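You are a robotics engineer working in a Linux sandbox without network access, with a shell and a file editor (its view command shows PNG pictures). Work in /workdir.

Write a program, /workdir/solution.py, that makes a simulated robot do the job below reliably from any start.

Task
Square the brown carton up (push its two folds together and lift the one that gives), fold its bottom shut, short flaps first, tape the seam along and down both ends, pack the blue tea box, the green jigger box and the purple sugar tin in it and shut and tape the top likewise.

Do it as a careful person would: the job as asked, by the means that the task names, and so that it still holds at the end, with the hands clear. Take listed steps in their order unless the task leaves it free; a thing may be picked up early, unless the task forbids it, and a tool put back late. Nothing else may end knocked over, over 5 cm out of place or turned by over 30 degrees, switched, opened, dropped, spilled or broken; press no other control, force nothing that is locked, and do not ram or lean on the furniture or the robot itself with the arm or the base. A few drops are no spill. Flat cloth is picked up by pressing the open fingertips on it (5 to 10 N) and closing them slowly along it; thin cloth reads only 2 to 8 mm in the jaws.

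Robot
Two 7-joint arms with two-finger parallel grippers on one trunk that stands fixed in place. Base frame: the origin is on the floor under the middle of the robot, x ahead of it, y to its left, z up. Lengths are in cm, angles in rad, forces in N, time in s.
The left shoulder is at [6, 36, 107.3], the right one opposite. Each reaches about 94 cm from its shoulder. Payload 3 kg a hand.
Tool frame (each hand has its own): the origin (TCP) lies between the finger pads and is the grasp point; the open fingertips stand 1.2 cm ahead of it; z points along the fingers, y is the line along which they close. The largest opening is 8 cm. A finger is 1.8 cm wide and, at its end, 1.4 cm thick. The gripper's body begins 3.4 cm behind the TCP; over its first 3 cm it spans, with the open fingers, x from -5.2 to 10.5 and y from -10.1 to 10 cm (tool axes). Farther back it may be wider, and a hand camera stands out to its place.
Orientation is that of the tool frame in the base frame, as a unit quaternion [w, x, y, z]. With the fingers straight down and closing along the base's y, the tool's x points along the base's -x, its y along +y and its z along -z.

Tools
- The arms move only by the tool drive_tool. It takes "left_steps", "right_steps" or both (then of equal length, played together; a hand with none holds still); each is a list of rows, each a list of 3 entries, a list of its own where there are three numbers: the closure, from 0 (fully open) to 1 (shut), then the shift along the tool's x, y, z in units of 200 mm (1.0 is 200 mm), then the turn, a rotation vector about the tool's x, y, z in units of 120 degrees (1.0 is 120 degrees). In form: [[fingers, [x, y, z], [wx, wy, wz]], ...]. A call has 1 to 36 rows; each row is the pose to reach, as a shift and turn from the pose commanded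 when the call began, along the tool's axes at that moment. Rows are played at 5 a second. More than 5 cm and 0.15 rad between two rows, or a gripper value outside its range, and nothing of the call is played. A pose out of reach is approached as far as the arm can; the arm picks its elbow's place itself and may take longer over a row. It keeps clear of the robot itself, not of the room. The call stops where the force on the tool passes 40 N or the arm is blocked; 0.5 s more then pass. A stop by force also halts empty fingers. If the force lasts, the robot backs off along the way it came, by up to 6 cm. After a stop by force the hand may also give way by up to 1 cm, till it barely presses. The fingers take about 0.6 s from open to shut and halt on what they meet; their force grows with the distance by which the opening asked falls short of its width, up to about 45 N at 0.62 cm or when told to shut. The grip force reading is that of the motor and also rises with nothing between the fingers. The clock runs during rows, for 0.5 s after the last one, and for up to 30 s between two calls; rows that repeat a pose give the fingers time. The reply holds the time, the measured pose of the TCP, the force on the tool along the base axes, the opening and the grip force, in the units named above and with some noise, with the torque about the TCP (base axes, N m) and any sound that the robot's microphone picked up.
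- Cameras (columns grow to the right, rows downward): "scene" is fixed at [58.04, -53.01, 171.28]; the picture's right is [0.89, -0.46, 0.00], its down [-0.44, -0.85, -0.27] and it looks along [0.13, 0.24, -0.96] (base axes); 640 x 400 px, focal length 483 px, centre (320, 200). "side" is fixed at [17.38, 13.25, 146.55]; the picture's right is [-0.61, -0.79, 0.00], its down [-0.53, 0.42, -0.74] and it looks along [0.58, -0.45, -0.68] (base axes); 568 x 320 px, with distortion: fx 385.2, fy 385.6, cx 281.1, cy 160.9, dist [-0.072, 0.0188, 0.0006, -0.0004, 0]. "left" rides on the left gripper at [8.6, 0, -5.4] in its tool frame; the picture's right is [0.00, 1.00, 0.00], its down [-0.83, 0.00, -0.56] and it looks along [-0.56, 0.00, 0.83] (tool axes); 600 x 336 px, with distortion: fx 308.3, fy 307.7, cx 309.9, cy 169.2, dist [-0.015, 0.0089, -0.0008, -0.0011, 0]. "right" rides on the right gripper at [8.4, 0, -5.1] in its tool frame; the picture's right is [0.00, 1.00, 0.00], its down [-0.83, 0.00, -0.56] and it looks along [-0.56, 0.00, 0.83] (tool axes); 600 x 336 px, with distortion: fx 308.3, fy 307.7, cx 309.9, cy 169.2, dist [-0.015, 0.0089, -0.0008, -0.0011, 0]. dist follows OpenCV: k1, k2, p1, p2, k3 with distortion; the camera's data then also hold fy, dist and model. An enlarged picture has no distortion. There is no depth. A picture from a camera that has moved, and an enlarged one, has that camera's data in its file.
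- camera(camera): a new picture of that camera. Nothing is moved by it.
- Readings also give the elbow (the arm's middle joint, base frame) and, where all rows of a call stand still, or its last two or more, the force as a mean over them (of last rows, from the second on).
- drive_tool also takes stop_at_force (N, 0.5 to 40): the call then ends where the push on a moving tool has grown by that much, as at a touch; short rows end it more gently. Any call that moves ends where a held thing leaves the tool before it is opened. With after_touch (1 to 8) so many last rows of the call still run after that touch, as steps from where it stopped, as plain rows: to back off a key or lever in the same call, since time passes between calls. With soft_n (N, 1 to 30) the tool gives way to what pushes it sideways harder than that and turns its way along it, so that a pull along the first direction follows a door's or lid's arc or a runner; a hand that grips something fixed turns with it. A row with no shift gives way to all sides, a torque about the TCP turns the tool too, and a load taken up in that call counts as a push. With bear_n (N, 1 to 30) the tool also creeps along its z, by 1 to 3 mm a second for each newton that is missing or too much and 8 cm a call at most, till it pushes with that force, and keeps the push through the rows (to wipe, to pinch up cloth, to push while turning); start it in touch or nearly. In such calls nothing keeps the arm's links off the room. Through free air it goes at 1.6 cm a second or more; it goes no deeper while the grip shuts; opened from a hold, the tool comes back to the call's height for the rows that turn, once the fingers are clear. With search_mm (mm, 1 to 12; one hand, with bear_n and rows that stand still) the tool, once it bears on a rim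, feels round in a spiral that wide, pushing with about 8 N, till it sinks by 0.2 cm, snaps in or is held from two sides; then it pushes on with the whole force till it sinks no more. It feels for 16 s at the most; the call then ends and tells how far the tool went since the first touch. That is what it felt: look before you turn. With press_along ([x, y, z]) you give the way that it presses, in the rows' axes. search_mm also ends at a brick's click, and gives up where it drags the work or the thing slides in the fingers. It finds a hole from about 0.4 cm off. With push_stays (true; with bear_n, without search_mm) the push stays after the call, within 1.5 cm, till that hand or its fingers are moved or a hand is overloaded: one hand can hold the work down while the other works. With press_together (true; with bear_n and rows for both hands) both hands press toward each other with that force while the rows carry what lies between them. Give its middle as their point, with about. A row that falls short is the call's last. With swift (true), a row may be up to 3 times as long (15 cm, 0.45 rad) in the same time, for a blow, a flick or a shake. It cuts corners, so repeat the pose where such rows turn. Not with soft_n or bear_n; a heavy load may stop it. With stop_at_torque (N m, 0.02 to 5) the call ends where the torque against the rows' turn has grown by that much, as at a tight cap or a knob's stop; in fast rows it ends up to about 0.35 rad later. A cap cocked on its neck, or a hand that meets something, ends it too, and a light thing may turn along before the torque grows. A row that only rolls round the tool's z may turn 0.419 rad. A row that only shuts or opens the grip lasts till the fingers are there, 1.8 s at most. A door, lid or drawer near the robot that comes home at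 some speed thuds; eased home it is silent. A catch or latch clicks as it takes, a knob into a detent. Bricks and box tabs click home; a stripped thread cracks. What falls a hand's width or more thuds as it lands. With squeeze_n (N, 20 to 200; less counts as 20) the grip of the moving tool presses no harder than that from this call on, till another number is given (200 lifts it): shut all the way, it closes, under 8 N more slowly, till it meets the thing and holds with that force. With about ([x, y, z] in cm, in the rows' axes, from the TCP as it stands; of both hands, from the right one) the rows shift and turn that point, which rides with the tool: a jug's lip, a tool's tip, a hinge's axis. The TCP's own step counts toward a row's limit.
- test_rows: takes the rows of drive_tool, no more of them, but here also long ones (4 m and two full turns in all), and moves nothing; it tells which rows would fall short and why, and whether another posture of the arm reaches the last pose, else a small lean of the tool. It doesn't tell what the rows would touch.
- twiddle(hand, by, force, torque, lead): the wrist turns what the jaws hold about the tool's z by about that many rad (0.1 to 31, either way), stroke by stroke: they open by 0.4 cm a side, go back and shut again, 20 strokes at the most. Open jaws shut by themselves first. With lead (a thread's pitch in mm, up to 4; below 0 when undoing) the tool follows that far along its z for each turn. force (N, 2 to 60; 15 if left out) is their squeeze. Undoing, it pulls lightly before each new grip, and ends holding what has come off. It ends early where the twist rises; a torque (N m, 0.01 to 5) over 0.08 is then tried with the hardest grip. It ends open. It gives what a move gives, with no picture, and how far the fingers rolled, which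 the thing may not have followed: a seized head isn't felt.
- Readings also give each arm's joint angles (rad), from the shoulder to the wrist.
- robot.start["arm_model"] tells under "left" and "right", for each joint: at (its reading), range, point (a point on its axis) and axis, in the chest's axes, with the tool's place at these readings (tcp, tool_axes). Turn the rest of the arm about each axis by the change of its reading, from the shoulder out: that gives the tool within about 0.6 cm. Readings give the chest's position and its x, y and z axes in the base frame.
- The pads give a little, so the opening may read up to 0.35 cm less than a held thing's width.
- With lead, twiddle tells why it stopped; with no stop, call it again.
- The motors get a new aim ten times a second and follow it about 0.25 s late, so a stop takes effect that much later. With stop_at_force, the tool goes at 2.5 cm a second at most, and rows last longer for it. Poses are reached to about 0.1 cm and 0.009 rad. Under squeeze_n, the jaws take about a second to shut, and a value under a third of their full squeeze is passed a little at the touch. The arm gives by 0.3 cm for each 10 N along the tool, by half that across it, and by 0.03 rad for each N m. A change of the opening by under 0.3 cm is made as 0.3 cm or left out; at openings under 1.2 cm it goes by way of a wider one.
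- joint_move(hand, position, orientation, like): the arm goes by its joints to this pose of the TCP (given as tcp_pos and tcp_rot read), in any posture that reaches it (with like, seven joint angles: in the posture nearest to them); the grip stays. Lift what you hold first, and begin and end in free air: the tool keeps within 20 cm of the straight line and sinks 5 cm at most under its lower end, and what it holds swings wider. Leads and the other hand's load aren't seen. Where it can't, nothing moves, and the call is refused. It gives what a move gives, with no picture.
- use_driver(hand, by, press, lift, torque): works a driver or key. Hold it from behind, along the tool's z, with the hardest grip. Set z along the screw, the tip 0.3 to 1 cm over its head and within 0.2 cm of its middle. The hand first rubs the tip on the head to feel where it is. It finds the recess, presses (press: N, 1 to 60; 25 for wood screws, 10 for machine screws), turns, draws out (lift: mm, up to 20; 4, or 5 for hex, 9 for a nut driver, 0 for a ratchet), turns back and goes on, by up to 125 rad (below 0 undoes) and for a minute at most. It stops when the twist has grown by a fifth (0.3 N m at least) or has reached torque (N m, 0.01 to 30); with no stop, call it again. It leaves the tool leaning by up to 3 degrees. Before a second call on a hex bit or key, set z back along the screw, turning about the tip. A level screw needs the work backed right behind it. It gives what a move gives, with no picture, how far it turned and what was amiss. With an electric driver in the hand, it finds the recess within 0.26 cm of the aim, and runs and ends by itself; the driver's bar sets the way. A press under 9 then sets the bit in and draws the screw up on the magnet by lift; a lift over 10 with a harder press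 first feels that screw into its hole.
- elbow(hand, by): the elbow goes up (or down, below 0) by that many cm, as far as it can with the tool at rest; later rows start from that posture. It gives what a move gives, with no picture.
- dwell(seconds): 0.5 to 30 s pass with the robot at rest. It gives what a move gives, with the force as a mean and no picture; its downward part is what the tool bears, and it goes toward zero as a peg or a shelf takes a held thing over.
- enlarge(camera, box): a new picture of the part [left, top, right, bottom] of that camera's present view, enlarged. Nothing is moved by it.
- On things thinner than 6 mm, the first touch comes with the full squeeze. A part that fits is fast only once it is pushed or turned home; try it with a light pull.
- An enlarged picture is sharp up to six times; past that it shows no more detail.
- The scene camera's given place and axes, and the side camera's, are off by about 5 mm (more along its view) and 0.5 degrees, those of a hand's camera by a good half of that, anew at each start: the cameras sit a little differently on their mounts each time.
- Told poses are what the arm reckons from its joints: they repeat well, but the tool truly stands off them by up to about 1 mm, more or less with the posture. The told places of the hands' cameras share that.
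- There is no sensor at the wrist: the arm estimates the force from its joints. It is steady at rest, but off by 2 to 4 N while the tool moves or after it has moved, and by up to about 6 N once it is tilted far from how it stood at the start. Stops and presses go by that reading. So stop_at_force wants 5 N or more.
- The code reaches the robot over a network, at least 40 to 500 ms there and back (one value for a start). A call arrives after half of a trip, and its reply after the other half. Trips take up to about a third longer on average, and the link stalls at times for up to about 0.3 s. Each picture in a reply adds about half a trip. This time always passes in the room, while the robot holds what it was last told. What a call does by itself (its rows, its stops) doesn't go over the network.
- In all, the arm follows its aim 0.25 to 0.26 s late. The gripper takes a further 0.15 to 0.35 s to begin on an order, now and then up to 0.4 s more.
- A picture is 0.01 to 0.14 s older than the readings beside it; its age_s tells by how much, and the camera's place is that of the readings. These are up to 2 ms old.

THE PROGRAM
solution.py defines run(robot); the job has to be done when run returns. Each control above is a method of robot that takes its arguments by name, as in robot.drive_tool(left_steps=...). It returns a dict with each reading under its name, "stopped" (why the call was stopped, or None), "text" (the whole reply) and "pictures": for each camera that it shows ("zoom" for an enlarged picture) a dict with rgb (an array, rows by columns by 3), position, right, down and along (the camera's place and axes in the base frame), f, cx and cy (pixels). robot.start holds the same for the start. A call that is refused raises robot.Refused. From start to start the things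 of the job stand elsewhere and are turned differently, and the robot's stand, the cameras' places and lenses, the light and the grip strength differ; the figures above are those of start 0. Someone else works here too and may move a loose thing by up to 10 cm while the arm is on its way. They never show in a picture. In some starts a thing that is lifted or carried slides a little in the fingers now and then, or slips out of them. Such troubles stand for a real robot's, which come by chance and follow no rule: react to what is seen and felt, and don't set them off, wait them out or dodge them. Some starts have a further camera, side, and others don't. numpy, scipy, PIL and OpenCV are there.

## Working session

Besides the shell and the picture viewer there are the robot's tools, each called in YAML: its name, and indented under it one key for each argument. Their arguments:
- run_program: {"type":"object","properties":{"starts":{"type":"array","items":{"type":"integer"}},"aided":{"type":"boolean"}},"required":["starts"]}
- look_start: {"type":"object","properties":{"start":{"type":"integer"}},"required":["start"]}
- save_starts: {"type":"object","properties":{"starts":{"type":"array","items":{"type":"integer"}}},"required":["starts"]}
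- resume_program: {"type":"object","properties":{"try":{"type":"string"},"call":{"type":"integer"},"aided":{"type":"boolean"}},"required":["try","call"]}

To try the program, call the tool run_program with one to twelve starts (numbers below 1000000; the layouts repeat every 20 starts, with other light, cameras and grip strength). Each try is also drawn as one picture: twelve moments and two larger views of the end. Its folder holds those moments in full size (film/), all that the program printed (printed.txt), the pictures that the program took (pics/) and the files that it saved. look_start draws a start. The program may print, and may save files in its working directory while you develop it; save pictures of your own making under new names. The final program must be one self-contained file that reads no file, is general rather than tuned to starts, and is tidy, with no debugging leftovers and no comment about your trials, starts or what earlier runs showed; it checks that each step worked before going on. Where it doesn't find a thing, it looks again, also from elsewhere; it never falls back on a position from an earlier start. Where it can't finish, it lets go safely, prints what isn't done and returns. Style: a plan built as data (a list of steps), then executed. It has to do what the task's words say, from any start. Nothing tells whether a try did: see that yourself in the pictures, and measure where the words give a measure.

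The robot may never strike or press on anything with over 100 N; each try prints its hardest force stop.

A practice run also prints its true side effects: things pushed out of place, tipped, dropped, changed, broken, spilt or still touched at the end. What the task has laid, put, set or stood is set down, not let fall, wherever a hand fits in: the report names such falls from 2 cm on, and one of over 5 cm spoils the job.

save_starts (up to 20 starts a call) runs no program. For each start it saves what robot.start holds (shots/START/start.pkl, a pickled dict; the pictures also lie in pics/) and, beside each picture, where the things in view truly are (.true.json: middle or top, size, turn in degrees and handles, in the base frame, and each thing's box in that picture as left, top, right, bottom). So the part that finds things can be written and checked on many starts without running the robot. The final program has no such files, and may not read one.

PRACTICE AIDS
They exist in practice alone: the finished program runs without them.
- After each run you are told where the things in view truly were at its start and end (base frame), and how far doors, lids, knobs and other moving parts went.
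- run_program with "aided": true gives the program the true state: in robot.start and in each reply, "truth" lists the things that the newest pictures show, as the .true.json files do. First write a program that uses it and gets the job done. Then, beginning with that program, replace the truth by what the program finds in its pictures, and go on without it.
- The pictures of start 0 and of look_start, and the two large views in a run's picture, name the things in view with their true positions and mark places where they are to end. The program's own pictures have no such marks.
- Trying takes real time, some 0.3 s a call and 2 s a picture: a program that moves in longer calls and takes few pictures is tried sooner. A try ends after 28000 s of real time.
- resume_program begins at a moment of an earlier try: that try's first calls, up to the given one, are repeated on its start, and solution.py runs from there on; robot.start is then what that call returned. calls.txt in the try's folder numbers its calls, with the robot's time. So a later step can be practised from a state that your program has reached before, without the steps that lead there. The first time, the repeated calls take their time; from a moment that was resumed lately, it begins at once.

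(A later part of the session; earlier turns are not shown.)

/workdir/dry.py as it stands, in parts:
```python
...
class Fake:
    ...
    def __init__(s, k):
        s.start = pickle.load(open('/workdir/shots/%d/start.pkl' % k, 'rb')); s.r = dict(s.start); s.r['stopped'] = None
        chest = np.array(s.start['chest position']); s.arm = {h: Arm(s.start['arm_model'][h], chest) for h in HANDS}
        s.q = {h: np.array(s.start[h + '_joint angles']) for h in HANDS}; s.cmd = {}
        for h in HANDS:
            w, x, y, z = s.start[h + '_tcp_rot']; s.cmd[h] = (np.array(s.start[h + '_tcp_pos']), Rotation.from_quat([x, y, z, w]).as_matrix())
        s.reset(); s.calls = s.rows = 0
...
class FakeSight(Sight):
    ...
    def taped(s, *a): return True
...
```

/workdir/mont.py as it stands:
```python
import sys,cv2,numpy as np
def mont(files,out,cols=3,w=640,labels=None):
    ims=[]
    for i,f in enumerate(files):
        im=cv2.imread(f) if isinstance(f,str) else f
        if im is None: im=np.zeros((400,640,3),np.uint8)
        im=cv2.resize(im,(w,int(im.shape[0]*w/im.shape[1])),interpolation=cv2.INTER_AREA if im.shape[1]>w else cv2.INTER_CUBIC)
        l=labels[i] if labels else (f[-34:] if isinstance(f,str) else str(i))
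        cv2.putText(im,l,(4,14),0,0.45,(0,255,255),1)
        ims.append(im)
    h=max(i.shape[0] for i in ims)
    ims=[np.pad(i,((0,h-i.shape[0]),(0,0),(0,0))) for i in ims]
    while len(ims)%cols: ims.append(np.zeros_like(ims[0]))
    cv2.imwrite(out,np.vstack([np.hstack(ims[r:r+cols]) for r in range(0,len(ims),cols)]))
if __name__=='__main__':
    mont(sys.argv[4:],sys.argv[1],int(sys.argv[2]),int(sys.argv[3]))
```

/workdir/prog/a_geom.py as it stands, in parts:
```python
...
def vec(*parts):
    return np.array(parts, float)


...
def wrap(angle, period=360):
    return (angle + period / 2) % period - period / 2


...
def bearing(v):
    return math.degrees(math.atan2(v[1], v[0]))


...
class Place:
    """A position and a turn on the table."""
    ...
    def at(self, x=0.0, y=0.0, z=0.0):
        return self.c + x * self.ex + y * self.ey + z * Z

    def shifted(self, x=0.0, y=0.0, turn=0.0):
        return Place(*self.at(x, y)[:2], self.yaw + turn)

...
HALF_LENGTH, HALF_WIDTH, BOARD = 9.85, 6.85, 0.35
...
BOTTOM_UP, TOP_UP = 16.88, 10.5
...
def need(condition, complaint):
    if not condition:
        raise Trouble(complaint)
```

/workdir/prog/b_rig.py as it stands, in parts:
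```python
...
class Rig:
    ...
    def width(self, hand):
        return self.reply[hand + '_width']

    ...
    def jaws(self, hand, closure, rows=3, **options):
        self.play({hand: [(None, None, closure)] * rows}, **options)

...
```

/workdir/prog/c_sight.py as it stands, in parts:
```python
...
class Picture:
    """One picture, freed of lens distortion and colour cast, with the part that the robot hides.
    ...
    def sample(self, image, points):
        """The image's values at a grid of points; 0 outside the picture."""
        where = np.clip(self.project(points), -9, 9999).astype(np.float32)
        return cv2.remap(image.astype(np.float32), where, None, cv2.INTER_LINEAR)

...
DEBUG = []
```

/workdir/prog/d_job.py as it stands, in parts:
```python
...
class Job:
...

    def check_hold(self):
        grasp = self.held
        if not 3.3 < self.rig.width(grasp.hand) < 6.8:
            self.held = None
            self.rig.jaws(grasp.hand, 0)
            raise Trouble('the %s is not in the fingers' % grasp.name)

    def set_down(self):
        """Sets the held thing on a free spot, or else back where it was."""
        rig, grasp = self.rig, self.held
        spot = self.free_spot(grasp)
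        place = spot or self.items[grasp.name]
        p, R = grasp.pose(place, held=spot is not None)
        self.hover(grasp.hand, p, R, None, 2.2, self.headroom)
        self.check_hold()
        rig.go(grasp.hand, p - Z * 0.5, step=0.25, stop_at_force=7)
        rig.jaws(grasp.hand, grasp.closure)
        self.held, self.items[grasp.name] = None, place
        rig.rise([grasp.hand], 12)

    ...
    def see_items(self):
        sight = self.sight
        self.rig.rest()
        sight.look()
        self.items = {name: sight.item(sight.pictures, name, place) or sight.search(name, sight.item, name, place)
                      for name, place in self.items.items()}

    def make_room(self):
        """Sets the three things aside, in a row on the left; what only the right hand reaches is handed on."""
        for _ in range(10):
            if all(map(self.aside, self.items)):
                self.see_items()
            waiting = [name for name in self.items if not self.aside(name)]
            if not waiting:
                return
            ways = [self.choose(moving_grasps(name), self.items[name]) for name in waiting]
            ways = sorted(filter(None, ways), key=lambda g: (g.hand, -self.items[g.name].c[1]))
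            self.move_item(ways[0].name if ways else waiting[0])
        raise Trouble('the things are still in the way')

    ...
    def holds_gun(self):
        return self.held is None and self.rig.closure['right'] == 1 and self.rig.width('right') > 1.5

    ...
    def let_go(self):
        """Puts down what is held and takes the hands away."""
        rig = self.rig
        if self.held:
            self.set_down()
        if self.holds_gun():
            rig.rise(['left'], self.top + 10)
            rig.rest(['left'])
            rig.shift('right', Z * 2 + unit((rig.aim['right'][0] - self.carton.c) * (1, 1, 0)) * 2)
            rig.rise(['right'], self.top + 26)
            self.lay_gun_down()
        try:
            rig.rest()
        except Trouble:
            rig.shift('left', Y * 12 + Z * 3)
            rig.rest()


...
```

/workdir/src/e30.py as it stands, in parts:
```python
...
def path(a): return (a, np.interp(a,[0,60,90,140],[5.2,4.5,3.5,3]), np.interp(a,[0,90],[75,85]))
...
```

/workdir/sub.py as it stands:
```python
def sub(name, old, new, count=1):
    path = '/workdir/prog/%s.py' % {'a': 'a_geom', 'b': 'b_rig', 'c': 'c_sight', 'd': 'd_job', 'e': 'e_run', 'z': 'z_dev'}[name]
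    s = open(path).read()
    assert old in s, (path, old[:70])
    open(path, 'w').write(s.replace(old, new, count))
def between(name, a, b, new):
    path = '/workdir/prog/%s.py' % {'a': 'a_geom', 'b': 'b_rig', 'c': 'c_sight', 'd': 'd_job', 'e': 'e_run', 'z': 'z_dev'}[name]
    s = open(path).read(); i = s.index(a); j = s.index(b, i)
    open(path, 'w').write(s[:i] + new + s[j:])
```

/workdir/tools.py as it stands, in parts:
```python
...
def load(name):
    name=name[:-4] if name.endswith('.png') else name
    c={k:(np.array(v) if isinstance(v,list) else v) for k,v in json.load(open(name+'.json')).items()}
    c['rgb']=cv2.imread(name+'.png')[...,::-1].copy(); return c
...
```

View /workdir/v/m.png

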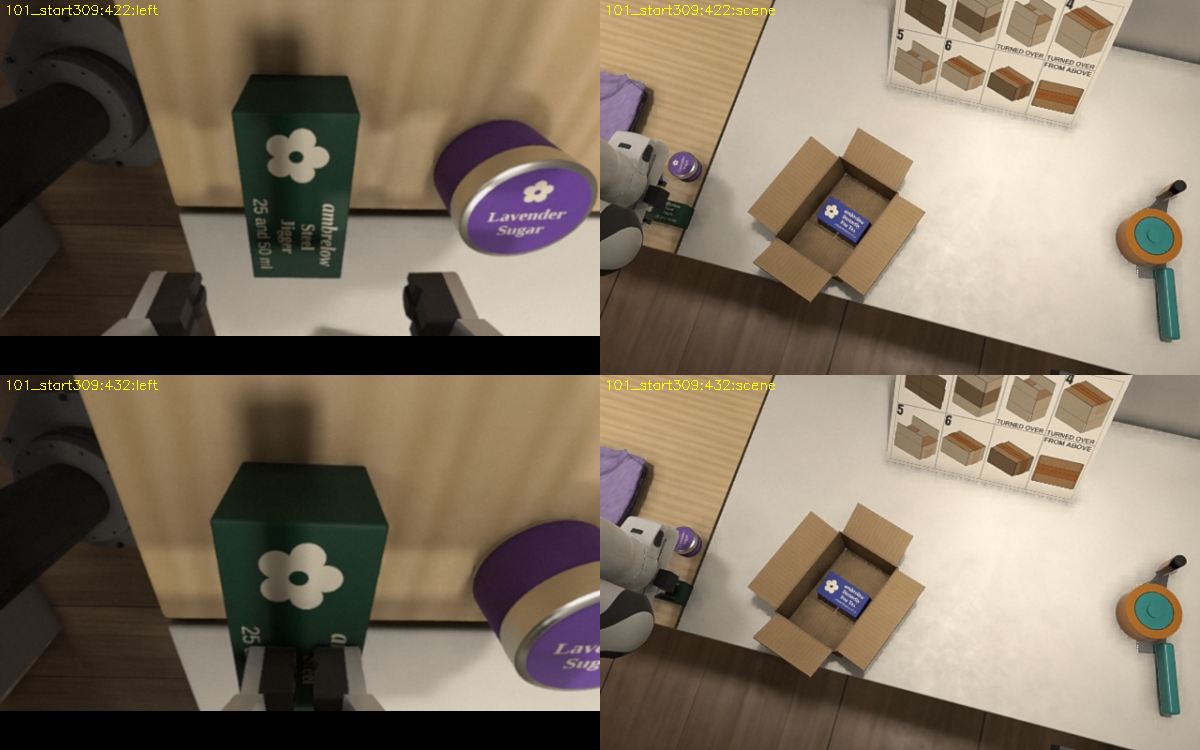

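```bash
cd /workdir && python3 - <<'EOF'
from sub import *
between('d', "    def check_hold(self):", "    def set_down(self):", '''    def holds_item(self):
        """Whether the thing that was taken is still in the fingers. If it has slipped out, they open."""
        rig, grasp = self.rig, self.held
        if grasp and (not 3.3 < rig.width(grasp.hand) < 6.8 or 'left the tool' in str(rig.reply['stopped'])):
            self.held = None
            rig.jaws(grasp.hand, 0)
        return self.held is not None

    def check_hold(self):
        name = self.held.name
        need(self.holds_item(), 'the %s is not in the fingers' % name)

''')
sub('d', """        if self.held:
            self.set_down()
        if self.holds_gun():""", """        if self.holds_item():
            self.set_down()
        if self.holds_gun():""")
sub('d', """handed on.\"\"\"
        for _ in range(10):""", """handed on.\"\"\"
        self.see_items()
        for _ in range(10):""")
EOF
sed -n '/def take(/,/return grasp/p;/def holds_item/,/def free_spot/p' prog/d_job.py; cat lg2.py
```

```text
    def take(self, name, grasps):
        rig, grasp = self.rig, self.reach_for(name, grasps)
        p, R = grasp.pose(self.items[name])
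        with rig.retracing():
            rig.go(grasp.hand, p + Z * 4, R)
            rig.descend(grasp.hand, p, name)
        rig.jaws(grasp.hand, 1, squeeze_n=20)
        self.held = grasp
        self.check_hold()
        rig.shift(grasp.hand, Z * 3)
        self.check_hold()
        return grasp
    def holds_item(self):
        """Whether the thing that was taken is still in the fingers. If it has slipped out, they open."""
        rig, grasp = self.rig, self.held
        if grasp and (not 3.3 < rig.width(grasp.hand) < 6.8 or 'left the tool' in str(rig.reply['stopped'])):
            self.held = None
            rig.jaws(grasp.hand, 0)
        return self.held is not None

    def check_hold(self):
        name = self.held.name
        need(self.holds_item(), 'the %s is not in the fingers' % name)

    def set_down(self):
        """Sets the held thing on a free spot, or else back where it was."""
        rig, grasp = self.rig, self.held
        spot = self.free_spot(grasp)
        place = spot or self.items[grasp.name]
        p, R = grasp.pose(place, held=spot is not None)
        self.hover(grasp.hand, p, R, None, 2.2, self.headroom)
        self.check_hold()
        rig.go(grasp.hand, p - Z * 0.5, step=0.25, stop_at_force=7)
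        rig.jaws(grasp.hand, grasp.closure)
        self.held, self.items[grasp.name] = None, place
        rig.rise([grasp.hand], 12)

    def free_spot(self, grasp):
"""lg2.py RUN[:k,k..] ... : near wall, top and far wall at each taped() look"""
from rp import *
ims=[];L=[]
for a in sys.argv[1:]:
  pre,*ks=a.split(':')
  for d in sorted(glob.glob('runs/%s*'%pre)):
    looks=[l for l in open(d+'/sight.txt') if ' taped ' in l and ' at ' in l]
    PP=pictures_of(d)
    for i,l in enumerate(looks):
        if ks and str(i) not in ks[0].split(','): continue
        call=int(l.split()[0][1:]); x,y,yaw,top=map(float,re.search(r' at (\S+) (\S+) (\S+) ([\d.]+)',l).groups()); c=Place(x,y,yaw)
        pics={}
        for n in range(call,call-12,-1):
            if n in PP:
                cam=PP[n].split('_')[-1][:-4]
                pics.setdefault(cam,dict(json.load(open(PP[n][:-4]+'.json')),rgb=cv2.imread(PP[n])[...,::-1].copy()))
        row=[]
        for cam,pts,g in (('left',[[c.at(-HALF_LENGTH,-u,top-v) for u in np.arange(-7,7,.125)] for v in np.arange(-1,11,.125)],2.0),
                          ('left',[[c.at(u,-v,top) for u in np.arange(-11,11,.125)] for v in np.arange(-6,6,.125)],1.1),
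                          ('right',[[c.at(HALF_LENGTH,u,top-v) for u in np.arange(-7,7,.125)] for v in np.arange(-1,11,.125)],1.5)):
            P=Picture(pics[cam],[],np.zeros(2)); im=np.exp(P.sample(P.logs,np.array(pts)))-6
            row.append(np.clip(im[...,::-1]*g,0,255).astype(np.uint8))
        im=np.ascontiguousarray(np.hstack(row)); cv2.putText(im,'%s #%d %s'%(d[5:].replace('start',''),call,'B' if top>12 else 'T'),(116,10),0,.4,(255,255,255)); ims.append(im)
while len(ims)%3: ims.append(np.zeros_like(ims[0]))
cv2.imwrite('v/m.png',np.vstack([np.hstack([np.pad(i,((2,2),(4,4),(0,0))) for i in ims[k:k+3]]) for k in range(0,len(ims),3)]))
```

```bash
cd /workdir && cat > lg3.py <<'EOF'
"""lg3.py RUN ... : near wall, top and far wall at each taped() look, for final builds"""
from rp import *
def tool(j):
    d,a=np.array(j['down']),np.array(j['along']); R=np.column_stack([-0.83*d-0.56*a,j['right'],-0.56*d+0.83*a])
    return np.array(j['position'])-R@vec(8.6,0,-5.4),R
ims=[]
for pre in sys.argv[1:]:
  for d in sorted(glob.glob('runs/%s*'%pre)):
    for f in sorted(glob.glob(d+'/pics/*_left.json'),key=lambda f:int(f.split('/')[-1].split('_')[0])):
        n=int(f.split('/')[-1].split('_')[0]); g=d+'/pics/%03d_right.json'%(n+1)
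        if not os.path.exists(g): continue
        jl,jr=json.load(open(f)),json.load(open(g)); (p,R),(pr,Rr)=tool(jl),tool(jr)
        if not (abs(math.degrees(math.acos(min(1,-R[2,2])))-20)<2.5 and abs(math.degrees(math.acos(min(1,-Rr[2,2])))-8)<2.5 and p[0]<58 and pr[1]>-35): continue
        yaw=wrap(bearing(R[:,0])-165); top=BOTTOM_UP if p[2]>99 else TOP_UP; c=Place(*p[:2],yaw).shifted(21,-3)
        pics={k:dict(j,rgb=cv2.imread(h[:-5]+'.png')[...,::-1].copy()) for k,j,h in (('left',jl,f),('right',jr,g))}
        row=[]
        for cam,pts,gain in (('left',[[c.at(-HALF_LENGTH,-u,top-v) for u in np.arange(-7,7,.125)] for v in np.arange(-1,11,.125)],2.0),
                          ('left',[[c.at(u,-v,top) for u in np.arange(-11,11,.125)] for v in np.arange(-6,6,.125)],1.1),
                          ('right',[[c.at(HALF_LENGTH,u,top-v) for u in np.arange(-7,7,.125)] for v in np.arange(-1,11,.125)],1.5)):
            P=Picture(pics[cam],[],np.zeros(2)); im=np.exp(P.sample(P.logs,np.array(pts)))-6
            row.append(np.clip(im[...,::-1]*gain,0,255).astype(np.uint8))
        im=np.ascontiguousarray(np.hstack(row)); cv2.putText(im,'%s p%d %s'%(d[5:].replace('start',''),n,'B' if top>12 else 'T'),(116,10),0,.4,(255,255,255)); ims.append(im)
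while len(ims)%3: ims.append(np.zeros_like(ims[0]))
cv2.imwrite('v/m.png',np.vstack([np.hstack([np.pad(i,((2,2),(4,4),(0,0))) for i in ims[k:k+3]]) for k in range(0,len(ims),3)]))
EOF
sed -i '2i import os' lg3.py && python3 lg3.py 101 && ./build final && python3 dry.py 9 | tail -2
```

```text
START 9
  calls 346 rows 2656
```

View /workdir/v/m.png

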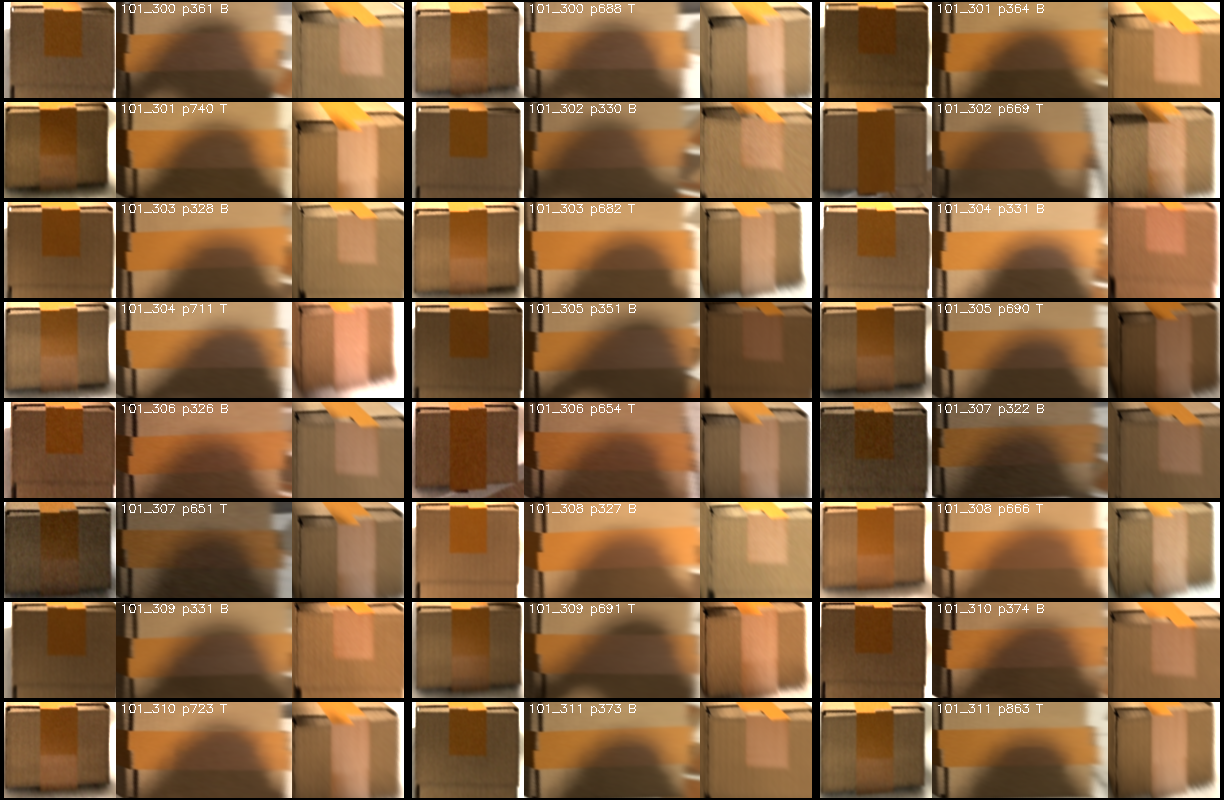

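```bash
cd /workdir && cp solution.py final_v2.py && grep -c "DEBUG\|open(" solution.py
```

```text
0
```

run_program:
  starts: [309,312,313,314,315,316,317,318,319,320,321,322]

```text
start 309: the program ran to its end; ended at 1132 s after 801 calls; force stops 0; side effects: none; picture: runs/102_start309/film.png
truly, at the start (base frame, cm): brown carton middle [70.1, -34.7, 74.2], turned -49.0 degrees; blue tea box middle [68.4, -9.9, 76.1], turned -13.0 degrees; brown carton inside top [66.7, -37.6, 80.8], turned -49.0 degrees; green jigger box middle [67.5, -0.2, 76.1], turned -151.0 degrees; purple sugar tin middle [82.3, -6.5, 76.0], turned -106.0 degrees; brown carton left bottom flap middle [62.1, -37.7, 74.8], turned to 0.0 degrees (shut 90.0, open 0.0); brown carton front bottom flap middle [63.7, -40.2, 74.2], turned to 0.0 degrees (shut 90.0, open 0.0); brown carton back bottom flap middle [72.2, -50.0, 75.0], turned to 0.0 degrees (shut 90.0, open 0.0); brown carton left wall middle [68.1, -32.5, 74.8], turned to 2.0 degrees (shut 90.0, open 0.0); brown carton back wall middle [78.6, -44.6, 75.0], turned to 178.0 degrees (shut 90.0, open 0.0); brown carton left top flap middle [74.2, -27.2, 74.8], turned to 0.0 degrees (shut 90.0, open 0.0); brown carton front top flap middle [76.4, -29.3, 74.2], turned to 0.0 degrees (shut 90.0, open 0.0); teal tape gun middle [75.0, -70.1, 76.9], turned 10.0 degrees; brown carton back top flap middle [84.9, -39.1, 75.0], turned to 0.0 degrees (shut 90.0, open 0.0)
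truly, at the end (base frame, cm): brown carton middle [65.7, -15.3, 79.2], turned 162.0 degrees
truly, parts that move: brown carton left bottom flap turns from 90 (shut) to 0 (open) degrees: 0 at the start, 0 to 149.2 on the way, 89.7 at the end; brown carton front bottom flap turns from 90 (shut) to 0 (open) degrees: 0 at the start, -0.2 to 90.4 on the way, 90 at the end; brown carton back bottom flap turns from 90 (shut) to 0 (open) degrees: 0 at the start, 0 to 90.4 on the way, 90 at the end; brown carton left wall turns from 90 (shut) to 0 (open) degrees: 2 at the start, 2 to 135 on the way, 87.1 at the end; brown carton back wall turns from 90 (shut) to 0 (open) degrees: 178 at the start, 45 to 178 on the way, 92.9 at the end; brown carton left top flap turns from 90 (shut) to 0 (open) degrees: 0 at the start, -107.2 to 155.4 on the way, 94 at the end; brown carton front top flap turns from 90 (shut) to 0 (open) degrees: 0 at the start, -130.2 to 90.5 on the way, 90.3 at the end; brown carton back top flap turns from 90 (shut) to 0 (open) degrees: 0 at the start, -127.2 to 90.4 on the way, 90.4 at the end
set the things aside: a move was stopped: stopped in row 1 (left hand): the held thing left the tool; the commanded pose is now the measured one
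set the things aside: a move was stopped: stopped in row 10 (left hand): the held thing left the tool; the commanded pose is now the measured one
tape the bottom: the tape gun has slid in the fingers
tape the bottom: the tape gun has slid in the fingers
The carton is packed and taped shut.

start 312: the program ran to its end; ended at 1144 s after 765 calls; force stops 0; side effects: purple sugar tin was let fall 2 cm into its place; picture: runs/102_start312/film.png
truly, at the start (base frame, cm): brown carton middle [69.0, -30.0, 74.2], turned -67.0 degrees; blue tea box middle [68.3, 6.9, 76.1], turned -61.0 degrees; brown carton inside top [64.9, -31.8, 80.8], turned -67.0 degrees; green jigger box middle [66.3, -5.2, 76.1], turned 23.0 degrees; purple sugar tin middle [79.6, -5.4, 76.0], turned -138.0 degrees; brown carton left bottom flap middle [60.5, -30.4, 74.8], turned to 0.0 degrees (shut 90.0, open 0.0); brown carton front bottom flap middle [61.3, -33.3, 74.2], turned to 0.0 degrees (shut 90.0, open 0.0); brown carton back bottom flap middle [66.4, -45.3, 75.0], turned to 0.0 degrees (shut 90.0, open 0.0); brown carton left wall middle [67.8, -27.3, 74.8], turned to 2.0 degrees (shut 90.0, open 0.0); brown carton back wall middle [74.1, -42.0, 75.0], turned to 178.0 degrees (shut 90.0, open 0.0); brown carton left top flap middle [75.2, -24.1, 74.8], turned to 0.0 degrees (shut 90.0, open 0.0); brown carton front top flap middle [76.7, -26.7, 74.2], turned to 0.0 degrees (shut 90.0, open 0.0); brown carton back top flap middle [81.8, -38.7, 75.0], turned to 0.0 degrees (shut 90.0, open 0.0)
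truly, at the end (base frame, cm): brown carton middle [64.6, -16.0, 79.2], turned 160.0 degrees
truly, parts that move: brown carton left bottom flap turns from 90 (shut) to 0 (open) degrees: 0 at the start, 0 to 148.9 on the way, 89.7 at the end; brown carton front bottom flap turns from 90 (shut) to 0 (open) degrees: 0 at the start, -0.2 to 90.4 on the way, 90 at the end; brown carton back bottom flap turns from 90 (shut) to 0 (open) degrees: 0 at the start, 0 to 90.4 on the way, 90 at the end; brown carton left wall turns from 90 (shut) to 0 (open) degrees: 2 at the start, 2 to 135 on the way, 87.1 at the end; brown carton back wall turns from 90 (shut) to 0 (open) degrees: 178 at the start, 45 to 178 on the way, 92.9 at the end; brown carton left top flap turns from 90 (shut) to 0 (open) degrees: 0 at the start, -104.5 to 151.8 on the way, 91.8 at the end; brown carton front top flap turns from 90 (shut) to 0 (open) degrees: 0 at the start, -129.7 to 90.4 on the way, 90.3 at the end; brown carton back top flap turns from 90 (shut) to 0 (open) degrees: 0 at the start, -125.9 to 90.4 on the way, 90.4 at the end
set the things aside: a move was stopped: stopped in row 4 (left hand): the held thing left the tool; the commanded pose is now the measured one
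tape the bottom: the tape gun has slid in the fingers
tape the top: the tape gun has slid in the fingers
The carton is packed and taped shut.

start 313: the program ran to its end; ended at 1007 s after 654 calls; force stops 0; side effects: none; picture: runs/102_start313/film.png
truly, at the start (base frame, cm): brown carton middle [68.8, -19.4, 74.2], turned -73.0 degrees; blue tea box middle [85.7, -0.5, 76.1], turned 37.0 degrees; brown carton inside top [64.5, -20.7, 80.8], turned -73.0 degrees; green jigger box middle [73.2, 10.2, 76.1], turned -4.0 degrees; purple sugar tin middle [87.5, 18.5, 76.0], turned -33.0 degrees; brown carton front bottom flap middle [60.7, -21.8, 74.2], turned to 0.0 degrees (shut 90.0, open 0.0); brown carton left bottom flap middle [60.2, -18.8, 74.8], turned to 0.0 degrees (shut 90.0, open 0.0); brown carton back bottom flap middle [64.5, -34.2, 75.0], turned to 0.0 degrees (shut 90.0, open 0.0); brown carton left wall middle [67.9, -16.5, 74.8], turned to 2.0 degrees (shut 90.0, open 0.0); brown carton back wall middle [72.5, -31.8, 75.0], turned to 178.0 degrees (shut 90.0, open 0.0)
truly, at the end (base frame, cm): brown carton middle [64.6, -15.7, 79.2], turned 161.0 degrees
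truly, parts that move: brown carton front bottom flap turns from 90 (shut) to 0 (open) degrees: 0 at the start, -0.1 to 90.4 on the way, 90 at the end; brown carton left bottom flap turns from 90 (shut) to 0 (open) degrees: 0 at the start, 0 to 147.3 on the way, 89.7 at the end; brown carton back bottom flap turns from 90 (shut) to 0 (open) degrees: 0 at the start, 0 to 90.4 on the way, 90 at the end; brown carton left wall turns from 90 (shut) to 0 (open) degrees: 2 at the start, 2 to 135 on the way, 87 at the end; brown carton back wall turns from 90 (shut) to 0 (open) degrees: 178 at the start, 45 to 178 on the way, 93 at the end; brown carton right bottom flap turns from 90 (shut) to 0 (open) degrees: -0 at the start, -0 to 149.4 on the way, 89.7 at the end; brown carton left top flap turns from 90 (shut) to 0 (open) degrees: 0 at the start, -106.5 to 147.5 on the way, 90 at the end; brown carton front top flap turns from 90 (shut) to 0 (open) degrees: 0 at the start, -129.9 to 90.4 on the way, 90.3 at the end
The carton is packed and taped shut.

start 314: the program ran to its end; ended at 918 s after 638 calls; force stops 0; side effects: none; picture: runs/102_start314/film.png
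truly, at the start (base frame, cm): brown carton middle [71.0, -32.0, 74.2], turned -111.0 degrees; blue tea box middle [80.7, -2.6, 76.1], turned 165.0 degrees; brown carton inside top [66.8, -30.3, 80.8], turned -111.0 degrees; green jigger box middle [66.5, -1.2, 76.1], turned 180.0 degrees; purple sugar tin middle [68.0, -11.1, 76.0], turned -33.0 degrees; brown carton back bottom flap middle [58.4, -41.0, 75.0], turned to 0.0 degrees (shut 90.0, open 0.0); brown carton right bottom flap middle [57.7, -43.9, 74.4], turned to -0.0 degrees (shut 90.0, open 0.0); brown carton front bottom flap middle [63.2, -28.9, 74.2], turned to 0.0 degrees (shut 90.0, open 0.0); brown carton left bottom flap middle [64.6, -26.2, 74.8], turned to 0.0 degrees (shut 90.0, open 0.0); brown carton back wall middle [66.2, -44.0, 75.0], turned to 178.0 degrees (shut 90.0, open 0.0); brown carton left wall middle [72.1, -29.1, 74.8], turned to 2.0 degrees (shut 90.0, open 0.0); brown carton back top flap middle [74.0, -47.1, 75.0], turned to 0.0 degrees (shut 90.0, open 0.0)
truly, at the end (base frame, cm): brown carton middle [65.2, -15.4, 79.2], turned 160.0 degrees
truly, parts that move: brown carton back bottom flap turns from 90 (shut) to 0 (open) degrees: 0 at the start, 0 to 90.4 on the way, 90 at the end; brown carton right bottom flap turns from 90 (shut) to 0 (open) degrees: -0 at the start, -0 to 148.8 on the way, 89.6 at the end; brown carton front bottom flap turns from 90 (shut) to 0 (open) degrees: 0 at the start, -0.2 to 90.4 on the way, 90 at the end; brown carton left bottom flap turns from 90 (shut) to 0 (open) degrees: 0 at the start, 0 to 151 on the way, 89.7 at the end; brown carton back wall turns from 90 (shut) to 0 (open) degrees: 178 at the start, 45 to 178 on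 the way, 93 at the end; brown carton left wall turns from 90 (shut) to 0 (open) degrees: 2 at the start, 2 to 135 on the way, 87 at the end; brown carton back top flap turns from 90 (shut) to 0 (open) degrees: 0 at the start, -126.1 to 90.4 on the way, 90.4 at the end; brown carton left top flap turns from 90 (shut) to 0 (open) degrees: 0 at the start, -106.7 to 155.5 on the way, 94.1 at the end
The carton is packed and taped shut.

start 315: the program ran to its end; ended at 1240 s after 691 calls; force stops 0; side effects: none; picture: runs/102_start315/film.png
truly, at the start (base frame, cm): brown carton middle [73.8, -23.4, 74.2], turned -97.0 degrees; blue tea box middle [77.0, -6.1, 76.1], turned -69.0 degrees; brown carton inside top [69.3, -22.8, 80.8], turned -97.0 degrees; green jigger box middle [88.0, -5.9, 76.1], turned 106.0 degrees; purple sugar tin middle [81.1, 13.5, 76.0], turned -109.0 degrees; brown carton back bottom flap middle [63.8, -35.2, 75.0], turned to 0.0 degrees (shut 90.0, open 0.0); brown carton back wall middle [72.1, -36.3, 75.0], turned to 178.0 degrees (shut 90.0, open 0.0); brown carton front bottom flap middle [65.4, -22.3, 74.2], turned to 0.0 degrees (shut 90.0, open 0.0); brown carton left bottom flap middle [66.2, -19.4, 74.8], turned to 0.0 degrees (shut 90.0, open 0.0); brown carton back top flap middle [80.4, -37.3, 75.0], turned to 0.0 degrees (shut 90.0, open 0.0); brown carton left wall middle [74.1, -20.4, 74.8], turned to 2.0 degrees (shut 90.0, open 0.0); brown carton front top flap middle [82.1, -24.5, 74.2], turned to 0.0 degrees (shut 90.0, open 0.0); brown carton left top flap middle [82.1, -21.4, 74.8], turned to 0.0 degrees (shut 90.0, open 0.0)
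truly, at the end (base frame, cm): brown carton middle [70.1, -12.5, 79.2], turned 160.0 degrees
truly, parts that move: brown carton back bottom flap turns from 90 (shut) to 0 (open) degrees: 0 at the start, 0 to 90.4 on the way, 90 at the end; brown carton back wall turns from 90 (shut) to 0 (open) degrees: 178 at the start, 45 to 178 on the way, 92.9 at the end; brown carton front bottom flap turns from 90 (shut) to 0 (open) degrees: 0 at the start, -0.1 to 90.4 on the way, 90 at the end; brown carton left bottom flap turns from 90 (shut) to 0 (open) degrees: 0 at the start, 0 to 148.2 on the way, 89.6 at the end; brown carton back top flap turns from 90 (shut) to 0 (open) degrees: 0 at the start, -126.4 to 90.4 on the way, 90.3 at the end; brown carton left wall turns from 90 (shut) to 0 (open) degrees: 2 at the start, 2 to 135 on the way, 87.1 at the end; brown carton front top flap turns from 90 (shut) to 0 (open) degrees: 0 at the start, -130.8 to 90.5 on the way, 90.3 at the end; brown carton left top flap turns from 90 (shut) to 0 (open) degrees: 0 at the start, -105.4 to 156.1 on the way, 94.5 at the end
The carton is packed and taped shut.

start 316: the program ran to its end; ended at 1944 s after 998 calls; force stops 0; side effects: purple sugar tin was let fall 2 cm into its place; picture: runs/102_start316/film.png
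truly, at the start (base frame, cm): brown carton middle [73.8, -15.9, 74.2], turned -82.0 degrees; blue tea box middle [63.9, 11.6, 76.1], turned 11.0 degrees; brown carton inside top [69.4, -16.5, 80.8], turned -82.0 degrees; green jigger box middle [75.2, 1.6, 76.1], turned -7.0 degrees; purple sugar tin middle [74.8, 11.9, 76.0], turned -37.0 degrees; brown carton back bottom flap middle [67.3, -29.9, 75.0], turned to 0.0 degrees (shut 90.0, open 0.0); brown carton front bottom flap middle [65.5, -17.0, 74.2], turned to 0.0 degrees (shut 90.0, open 0.0); brown carton back wall middle [75.6, -28.7, 75.0], turned to 178.0 degrees (shut 90.0, open 0.0); brown carton left bottom flap middle [65.4, -14.0, 74.8], turned to 0.0 degrees (shut 90.0, open 0.0); brown carton left wall middle [73.3, -12.9, 74.8], turned to 2.0 degrees (shut 90.0, open 0.0); brown carton back top flap middle [83.9, -27.6, 75.0], turned to 0.0 degrees (shut 90.0, open 0.0); brown carton front top flap middle [82.1, -14.7, 74.2], turned to 0.0 degrees (shut 90.0, open 0.0); brown carton left top flap middle [81.3, -11.8, 74.8], turned to 0.0 degrees (shut 90.0, open 0.0); teal tape gun middle [80.0, -60.1, 76.9], turned 10.0 degrees
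truly, at the end (base frame, cm): brown carton middle [65.8, -15.1, 79.2], turned 165.0 degrees
truly, parts that move: brown carton back bottom flap turns from 90 (shut) to 0 (open) degrees: 0 at the start, 0 to 90.4 on the way, 90 at the end; brown carton front bottom flap turns from 90 (shut) to 0 (open) degrees: 0 at the start, 0 to 90.4 on the way, 90 at the end; brown carton back wall turns from 90 (shut) to 0 (open) degrees: 178 at the start, 45 to 178 on the way, 92.9 at the end; brown carton left bottom flap turns from 90 (shut) to 0 (open) degrees: 0 at the start, 0 to 147.4 on the way, 89.6 at the end; brown carton left wall turns from 90 (shut) to 0 (open) degrees: 2 at the start, 2 to 135 on the way, 87.1 at the end; brown carton back top flap turns from 90 (shut) to 0 (open) degrees: 0 at the start, -126.8 to 90.4 on the way, 90.3 at the end; brown carton front top flap turns from 90 (shut) to 0 (open) degrees: 0 at the start, -131 to 90.4 on the way, 90.3 at the end; brown carton left top flap turns from 90 (shut) to 0 (open) degrees: 0 at the start, -104.7 to 148.2 on the way, 90 at the end
tape the top: a move was stopped: stopped in row 13 (right hand): the held thing left the tool; the commanded pose is now the measured one
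tape the top: the tape gun does not come to lie on its side plate
tape the top: a move was stopped: stopped in row 10 (right hand): the held thing left the tool; the commanded pose is now the measured one
The carton is packed and taped shut.

start 317: the program ran to its end; ended at 1136 s after 663 calls; force stops 0; side effects: purple sugar tin was let fall 2 cm into its place; picture: runs/102_start317/film.png
truly, at the start (base frame, cm): brown carton middle [76.9, -24.0, 74.2], turned -84.0 degrees; blue tea box middle [70.4, 6.1, 76.1], turned -34.0 degrees; brown carton inside top [72.5, -24.4, 80.8], turned -84.0 degrees; green jigger box middle [67.0, -6.3, 76.1], turned -176.0 degrees; purple sugar tin middle [81.1, 4.3, 76.0], turned -90.0 degrees; brown carton left bottom flap middle [68.7, -21.8, 74.8], turned to 0.0 degrees (shut 90.0, open 0.0); brown carton front bottom flap middle [68.6, -24.8, 74.2], turned to 0.0 degrees (shut 90.0, open 0.0); brown carton back bottom flap middle [69.8, -37.7, 75.0], turned to 0.0 degrees (shut 90.0, open 0.0); brown carton left wall middle [76.6, -21.0, 74.8], turned to 2.0 degrees (shut 90.0, open 0.0); brown carton back wall middle [78.2, -36.9, 75.0], turned to 178.0 degrees (shut 90.0, open 0.0); brown carton right wall middle [78.5, -40.0, 74.4], turned to 2.0 degrees (shut 90.0, open 0.0)
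truly, at the end (base frame, cm): brown carton middle [64.9, -15.0, 79.2], turned 161.0 degrees
truly, parts that move: brown carton left bottom flap turns from 90 (shut) to 0 (open) degrees: 0 at the start, 0 to 147.6 on the way, 89.6 at the end; brown carton front bottom flap turns from 90 (shut) to 0 (open) degrees: 0 at the start, -0.1 to 90.4 on the way, 90 at the end; brown carton back bottom flap turns from 90 (shut) to 0 (open) degrees: 0 at the start, 0 to 90.4 on the way, 90 at the end; brown carton left wall turns from 90 (shut) to 0 (open) degrees: 2 at the start, 2 to 135 on the way, 87.1 at the end; brown carton back wall turns from 90 (shut) to 0 (open) degrees: 178 at the start, 45 to 178 on the way, 92.9 at the end; brown carton right wall turns from 90 (shut) to 0 (open) degrees: 2 at the start, 2 to 135 on the way, 87.1 at the end; brown carton right bottom flap turns from 90 (shut) to 0 (open) degrees: -0 at the start, -0 to 148.3 on the way, 89.6 at the end; brown carton left top flap turns from 90 (shut) to 0 (open) degrees: 0 at the start, -105.2 to 153.5 on the way, 92.9 at the end
tape the top: the tape gun has slid in the fingers
The carton is packed and taped shut.

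start 318: the program ran to its end; ended at 905 s after 620 calls; force stops 0; side effects: purple sugar tin was let fall 2 cm into its place; picture: runs/102_start318/film.png
truly, at the start (base frame, cm): brown carton middle [67.6, -22.3, 74.2], turned -81.0 degrees; blue tea box middle [57.2, 2.2, 76.1], turned -108.0 degrees; brown carton inside top [63.2, -23.0, 80.8], turned -81.0 degrees; green jigger box middle [71.3, -1.7, 76.1], turned 124.0 degrees; purple sugar tin middle [90.4, 8.1, 76.0], turned 51.0 degrees; brown carton back bottom flap middle [61.2, -36.4, 75.0], turned to 0.0 degrees (shut 90.0, open 0.0); brown carton front bottom flap middle [59.3, -23.6, 74.2], turned to 0.0 degrees (shut 90.0, open 0.0); brown carton left bottom flap middle [59.2, -20.6, 74.8], turned to 0.0 degrees (shut 90.0, open 0.0); brown carton right bottom flap middle [62.0, -39.4, 74.4], turned to -0.0 degrees (shut 90.0, open 0.0); brown carton back wall middle [69.5, -35.2, 75.0], turned to 178.0 degrees (shut 90.0, open 0.0); brown carton left wall middle [67.1, -19.4, 74.8], turned to 2.0 degrees (shut 90.0, open 0.0); brown carton back top flap middle [77.8, -33.9, 75.0], turned to 0.0 degrees (shut 90.0, open 0.0); brown carton left top flap middle [75.0, -18.2, 74.8], turned to 0.0 degrees (shut 90.0, open 0.0); brown carton front top flap middle [75.9, -21.1, 74.2], turned to 0.0 degrees (shut 90.0, open 0.0)
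truly, at the end (base frame, cm): brown carton middle [64.7, -15.6, 79.2], turned 160.0 degrees
truly, parts that move: brown carton back bottom flap turns from 90 (shut) to 0 (open) degrees: 0 at the start, 0 to 90.4 on the way, 90 at the end; brown carton front bottom flap turns from 90 (shut) to 0 (open) degrees: 0 at the start, -0.2 to 90.4 on the way, 90 at the end; brown carton left bottom flap turns from 90 (shut) to 0 (open) degrees: 0 at the start, 0 to 149.9 on the way, 89.7 at the end; brown carton right bottom flap turns from 90 (shut) to 0 (open) degrees: -0 at the start, -0 to 149.1 on the way, 89.7 at the end; brown carton back wall turns from 90 (shut) to 0 (open) degrees: 178 at the start, 45 to 178 on the way, 93 at the end; brown carton left wall turns from 90 (shut) to 0 (open) degrees: 2 at the start, 2 to 135 on the way, 87 at the end; brown carton back top flap turns from 90 (shut) to 0 (open) degrees: 0 at the start, -128.1 to 90.4 on the way, 90.3 at the end; brown carton left top flap turns from 90 (shut) to 0 (open) degrees: 0 at the start, -104.4 to 159.4 on the way, 96.6 at the end
The carton is packed and taped shut.

start 319: the program ran to its end; ended at 1032 s after 623 calls; force stops 0; side effects: none; picture: runs/102_start319/film.png
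truly, at the start (base frame, cm): blue tea box middle [64.1, 7.8, 76.1], turned 117.0 degrees; brown carton inside top [71.9, -13.8, 80.8], turned -140.0 degrees; green jigger box middle [76.0, 5.7, 76.1], turned 40.0 degrees; purple sugar tin middle [89.5, 7.0, 76.0], turned -50.0 degrees; brown carton right bottom flap middle [57.4, -21.4, 74.4], turned to -0.0 degrees (shut 90.0, open 0.0); brown carton back bottom flap middle [59.5, -19.2, 75.0], turned to 0.0 degrees (shut 90.0, open 0.0); brown carton right wall middle [62.6, -27.5, 74.4], turned to 2.0 degrees (shut 90.0, open 0.0); brown carton back wall middle [64.9, -25.6, 75.0], turned to 178.0 degrees (shut 90.0, open 0.0); brown carton right top flap middle [67.8, -33.6, 74.4], turned to -0.0 degrees (shut 90.0, open 0.0); brown carton back top flap middle [70.3, -32.0, 75.0], turned to 0.0 degrees (shut 90.0, open 0.0); brown carton front bottom flap middle [69.4, -10.8, 74.2], turned to 0.0 degrees (shut 90.0, open 0.0); brown carton left bottom flap middle [71.9, -9.1, 74.8], turned to 0.0 degrees (shut 90.0, open 0.0); brown carton left wall middle [77.1, -15.2, 74.8], turned to 2.0 degrees (shut 90.0, open 0.0); brown carton front top flap middle [80.2, -23.5, 74.2], turned to 0.0 degrees (shut 90.0, open 0.0); brown carton left top flap middle [82.3, -21.3, 74.8], turned to 0.0 degrees (shut 90.0, open 0.0); folded lilac t-shirt middle [75.5, 59.9, 77.1], turned -89.0 degrees
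truly, at the end (base frame, cm): brown carton middle [64.6, -15.4, 79.2], turned 161.0 degrees
truly, parts that move: brown carton right bottom flap turns from 90 (shut) to 0 (open) degrees: -0 at the start, -0 to 148.6 on the way, 89.7 at the end; brown carton back bottom flap turns from 90 (shut) to 0 (open) degrees: 0 at the start, 0 to 90.4 on the way, 90 at the end; brown carton right wall turns from 90 (shut) to 0 (open) degrees: 2 at the start, 2 to 135 on the way, 87.1 at the end; brown carton back wall turns from 90 (shut) to 0 (open) degrees: 178 at the start, 45 to 178 on the way, 92.9 at the end; brown carton right top flap turns from 90 (shut) to 0 (open) degrees: -0 at the start, -107 to 140.6 on the way, 90 at the end; brown carton back top flap turns from 90 (shut) to 0 (open) degrees: 0 at the start, -128.6 to 90.4 on the way, 90.4 at the end; brown carton front bottom flap turns from 90 (shut) to 0 (open) degrees: 0 at the start, -0.1 to 90.4 on the way, 90 at the end; brown carton left bottom flap turns from 90 (shut) to 0 (open) degrees: 0 at the start, 0 to 150.4 on the way, 89.7 at the end
The carton is packed and taped shut.

start 320: the program ran to its end; ended at 1243 s after 762 calls; force stops 0; side effects: none; picture: runs/102_start320/film.png
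truly, at the start (base frame, cm): blue tea box middle [61.9, -17.6, 76.1], turned 49.0 degrees; brown carton inside top [73.2, -33.3, 80.8], turned -153.0 degrees; green jigger box middle [68.7, 5.0, 76.1], turned -145.0 degrees; purple sugar tin middle [86.6, -13.1, 76.0], turned 132.0 degrees; brown carton right bottom flap middle [57.3, -37.4, 74.4], turned to -0.0 degrees (shut 90.0, open 0.0); brown carton back bottom flap middle [59.8, -35.7, 75.0], turned to 0.0 degrees (shut 90.0, open 0.0); brown carton left bottom flap middle [74.3, -28.8, 74.8], turned to 0.0 degrees (shut 90.0, open 0.0); brown carton front bottom flap middle [71.4, -29.8, 74.2], turned to 0.0 degrees (shut 90.0, open 0.0); brown carton right wall middle [60.9, -44.5, 74.4], turned to 2.0 degrees (shut 90.0, open 0.0); brown carton back wall middle [63.6, -43.2, 75.0], turned to 178.0 degrees (shut 90.0, open 0.0); brown carton right top flap middle [64.5, -51.7, 74.4], turned to -0.0 degrees (shut 90.0, open 0.0); brown carton back top flap middle [67.4, -50.7, 75.0], turned to 0.0 degrees (shut 90.0, open 0.0); brown carton left wall middle [77.9, -35.9, 74.8], turned to 2.0 degrees (shut 90.0, open 0.0)
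truly, at the end (base frame, cm): brown carton middle [64.1, -15.4, 79.2], turned 158.0 degrees
truly, parts that move: brown carton right bottom flap turns from 90 (shut) to 0 (open) degrees: -0 at the start, -0 to 149.2 on the way, 89.6 at the end; brown carton back bottom flap turns from 90 (shut) to 0 (open) degrees: 0 at the start, 0 to 90.4 on the way, 90 at the end; brown carton left bottom flap turns from 90 (shut) to 0 (open) degrees: 0 at the start, 0 to 148.5 on the way, 89.6 at the end; brown carton front bottom flap turns from 90 (shut) to 0 (open) degrees: 0 at the start, -0.4 to 90.4 on the way, 90 at the end; brown carton right wall turns from 90 (shut) to 0 (open) degrees: 2 at the start, 2 to 135 on the way, 87.1 at the end; brown carton back wall turns from 90 (shut) to 0 (open) degrees: 178 at the start, 45 to 178 on the way, 92.9 at the end; brown carton right top flap turns from 90 (shut) to 0 (open) degrees: -0 at the start, -105.6 to 140.6 on the way, 90.6 at the end; brown carton back top flap turns from 90 (shut) to 0 (open) degrees: 0 at the start, -127.2 to 90.4 on the way, 90.4 at the end
set the things aside: a move was stopped: stopped in row 1 (left hand): the held thing left the tool; the commanded pose is now the measured one
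set the things aside: a move was stopped: stopped in row 1 (right hand): the held thing left the tool; the commanded pose is now the measured one
set the things aside: a move was stopped: stopped in row 10 (right hand): the held thing left the tool; the commanded pose is now the measured one
tape the top: the tape gun has slid in the fingers
The carton is packed and taped shut.

start 321: the program ran to its end; ended at 1111 s after 660 calls; force stops 0; side effects: purple sugar tin was let fall 2 cm into its place; picture: runs/102_start321/film.png
truly, at the start (base frame, cm): brown carton middle [72.6, -27.7, 74.2], turned -95.0 degrees; blue tea box middle [85.3, 4.4, 76.1], turned 179.0 degrees; brown carton inside top [68.1, -27.3, 80.8], turned -95.0 degrees; green jigger box middle [80.6, -7.7, 76.1], turned 87.0 degrees; purple sugar tin middle [57.9, -9.8, 76.0], turned 96.0 degrees; brown carton back bottom flap middle [63.0, -39.9, 75.0], turned to 0.0 degrees (shut 90.0, open 0.0); brown carton front bottom flap middle [64.2, -26.9, 74.2], turned to 0.0 degrees (shut 90.0, open 0.0); brown carton left bottom flap middle [64.9, -24.0, 74.8], turned to 0.0 degrees (shut 90.0, open 0.0); brown carton back wall middle [71.3, -40.6, 75.0], turned to 178.0 degrees (shut 90.0, open 0.0); brown carton left wall middle [72.9, -24.7, 74.8], turned to 2.0 degrees (shut 90.0, open 0.0); brown carton back top flap middle [79.7, -41.4, 75.0], turned to 0.0 degrees (shut 90.0, open 0.0); brown carton front top flap middle [80.9, -28.5, 74.2], turned to 0.0 degrees (shut 90.0, open 0.0); brown carton left top flap middle [80.8, -25.5, 74.8], turned to 0.0 degrees (shut 90.0, open 0.0); teal tape gun middle [75.0, -65.1, 76.9], turned 10.0 degrees
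truly, at the end (base frame, cm): brown carton middle [64.3, -15.4, 79.2], turned 160.0 degrees
truly, parts that move: brown carton back bottom flap turns from 90 (shut) to 0 (open) degrees: 0 at the start, 0 to 90.4 on the way, 90 at the end; brown carton front bottom flap turns from 90 (shut) to 0 (open) degrees: 0 at the start, -0.2 to 90.4 on the way, 90 at the end; brown carton left bottom flap turns from 90 (shut) to 0 (open) degrees: 0 at the start, 0 to 149.9 on the way, 89.7 at the end; brown carton back wall turns from 90 (shut) to 0 (open) degrees: 178 at the start, 45 to 178 on the way, 92.9 at the end; brown carton left wall turns from 90 (shut) to 0 (open) degrees: 2 at the start, 2 to 135 on the way, 87.1 at the end; brown carton back top flap turns from 90 (shut) to 0 (open) degrees: 0 at the start, -128.7 to 90.4 on the way, 90.4 at the end; brown carton front top flap turns from 90 (shut) to 0 (open) degrees: 0 at the start, -129 to 90.5 on the way, 90.3 at the end; brown carton left top flap turns from 90 (shut) to 0 (open) degrees: 0 at the start, -105.3 to 159.5 on the way, 96.7 at the end
The carton is packed and taped shut.

start 322: the program ran to its end; ended at 955 s after 629 calls; force stops 0; side effects: purple sugar tin was let fall 2 cm into its place; picture: runs/102_start322/film.png
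truly, at the start (base frame, cm): brown carton middle [67.5, -24.5, 74.2], turned -83.0 degrees; blue tea box middle [86.3, 6.5, 76.1], turned -134.0 degrees; brown carton inside top [63.0, -25.0, 80.8], turned -83.0 degrees; green jigger box middle [74.1, 1.0, 76.1], turned -15.0 degrees; purple sugar tin middle [88.2, -6.2, 76.0], turned -175.0 degrees; brown carton left bottom flap middle [59.2, -22.4, 74.8], turned to 0.0 degrees (shut 90.0, open 0.0); brown carton front bottom flap middle [59.1, -25.4, 74.2], turned to 0.0 degrees (shut 90.0, open 0.0); brown carton back bottom flap middle [60.6, -38.3, 75.0], turned to 0.0 degrees (shut 90.0, open 0.0); brown carton left wall middle [67.1, -21.5, 74.8], turned to 2.0 degrees (shut 90.0, open 0.0); brown carton back wall middle [68.9, -37.4, 75.0], turned to 178.0 degrees (shut 90.0, open 0.0); brown carton left top flap middle [75.1, -20.6, 74.8], turned to 0.0 degrees (shut 90.0, open 0.0); brown carton front top flap middle [75.8, -23.5, 74.2], turned to 0.0 degrees (shut 90.0, open 0.0); brown carton back top flap middle [77.3, -36.4, 75.0], turned to 0.0 degrees (shut 90.0, open 0.0)
truly, at the end (base frame, cm): brown carton middle [64.7, -16.3, 79.2], turned 160.0 degrees; brown carton front top flap middle [65.8, -13.2, 84.3], turned to 90.3 degrees (shut 90.0, open 0.0)
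truly, parts that move: brown carton left bottom flap turns from 90 (shut) to 0 (open) degrees: 0 at the start, 0 to 148.4 on the way, 89.7 at the end; brown carton front bottom flap turns from 90 (shut) to 0 (open) degrees: 0 at the start, -0.5 to 90.4 on the way, 90 at the end; brown carton back bottom flap turns from 90 (shut) to 0 (open) degrees: 0 at the start, 0 to 90.4 on the way, 90 at the end; brown carton left wall turns from 90 (shut) to 0 (open) degrees: 2 at the start, 2 to 135 on the way, 87 at the end; brown carton back wall turns from 90 (shut) to 0 (open) degrees: 178 at the start, 45 to 178 on the way, 93 at the end; brown carton left top flap turns from 90 (shut) to 0 (open) degrees: 0 at the start, -102.8 to 149.8 on the way, 90.5 at the end; brown carton front top flap turns from 90 (shut) to 0 (open) degrees: 0 at the start, -129.2 to 90.4 on the way, 90.3 at the end; brown carton back top flap turns from 90 (shut) to 0 (open) degrees: 0 at the start, -127.9 to 90.4 on the way, 90.3 at the end
The carton is packed and taped shut.
```

```bash
cd /workdir && cmp solution.py runs/102_start322/solution.py && echo same && python3 lg3.py 102 && cp v/m.png v/tape102.png && python3 - <<'EOF'
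import glob
from mont import mont
ds=sorted(glob.glob('runs/102_*'))
mont([sorted(glob.glob(d+'/film/*.png'))[-1] for d in ds],'v/end102.png',4,400,[d[-3:] for d in ds])
EOF
```

```text
same
```

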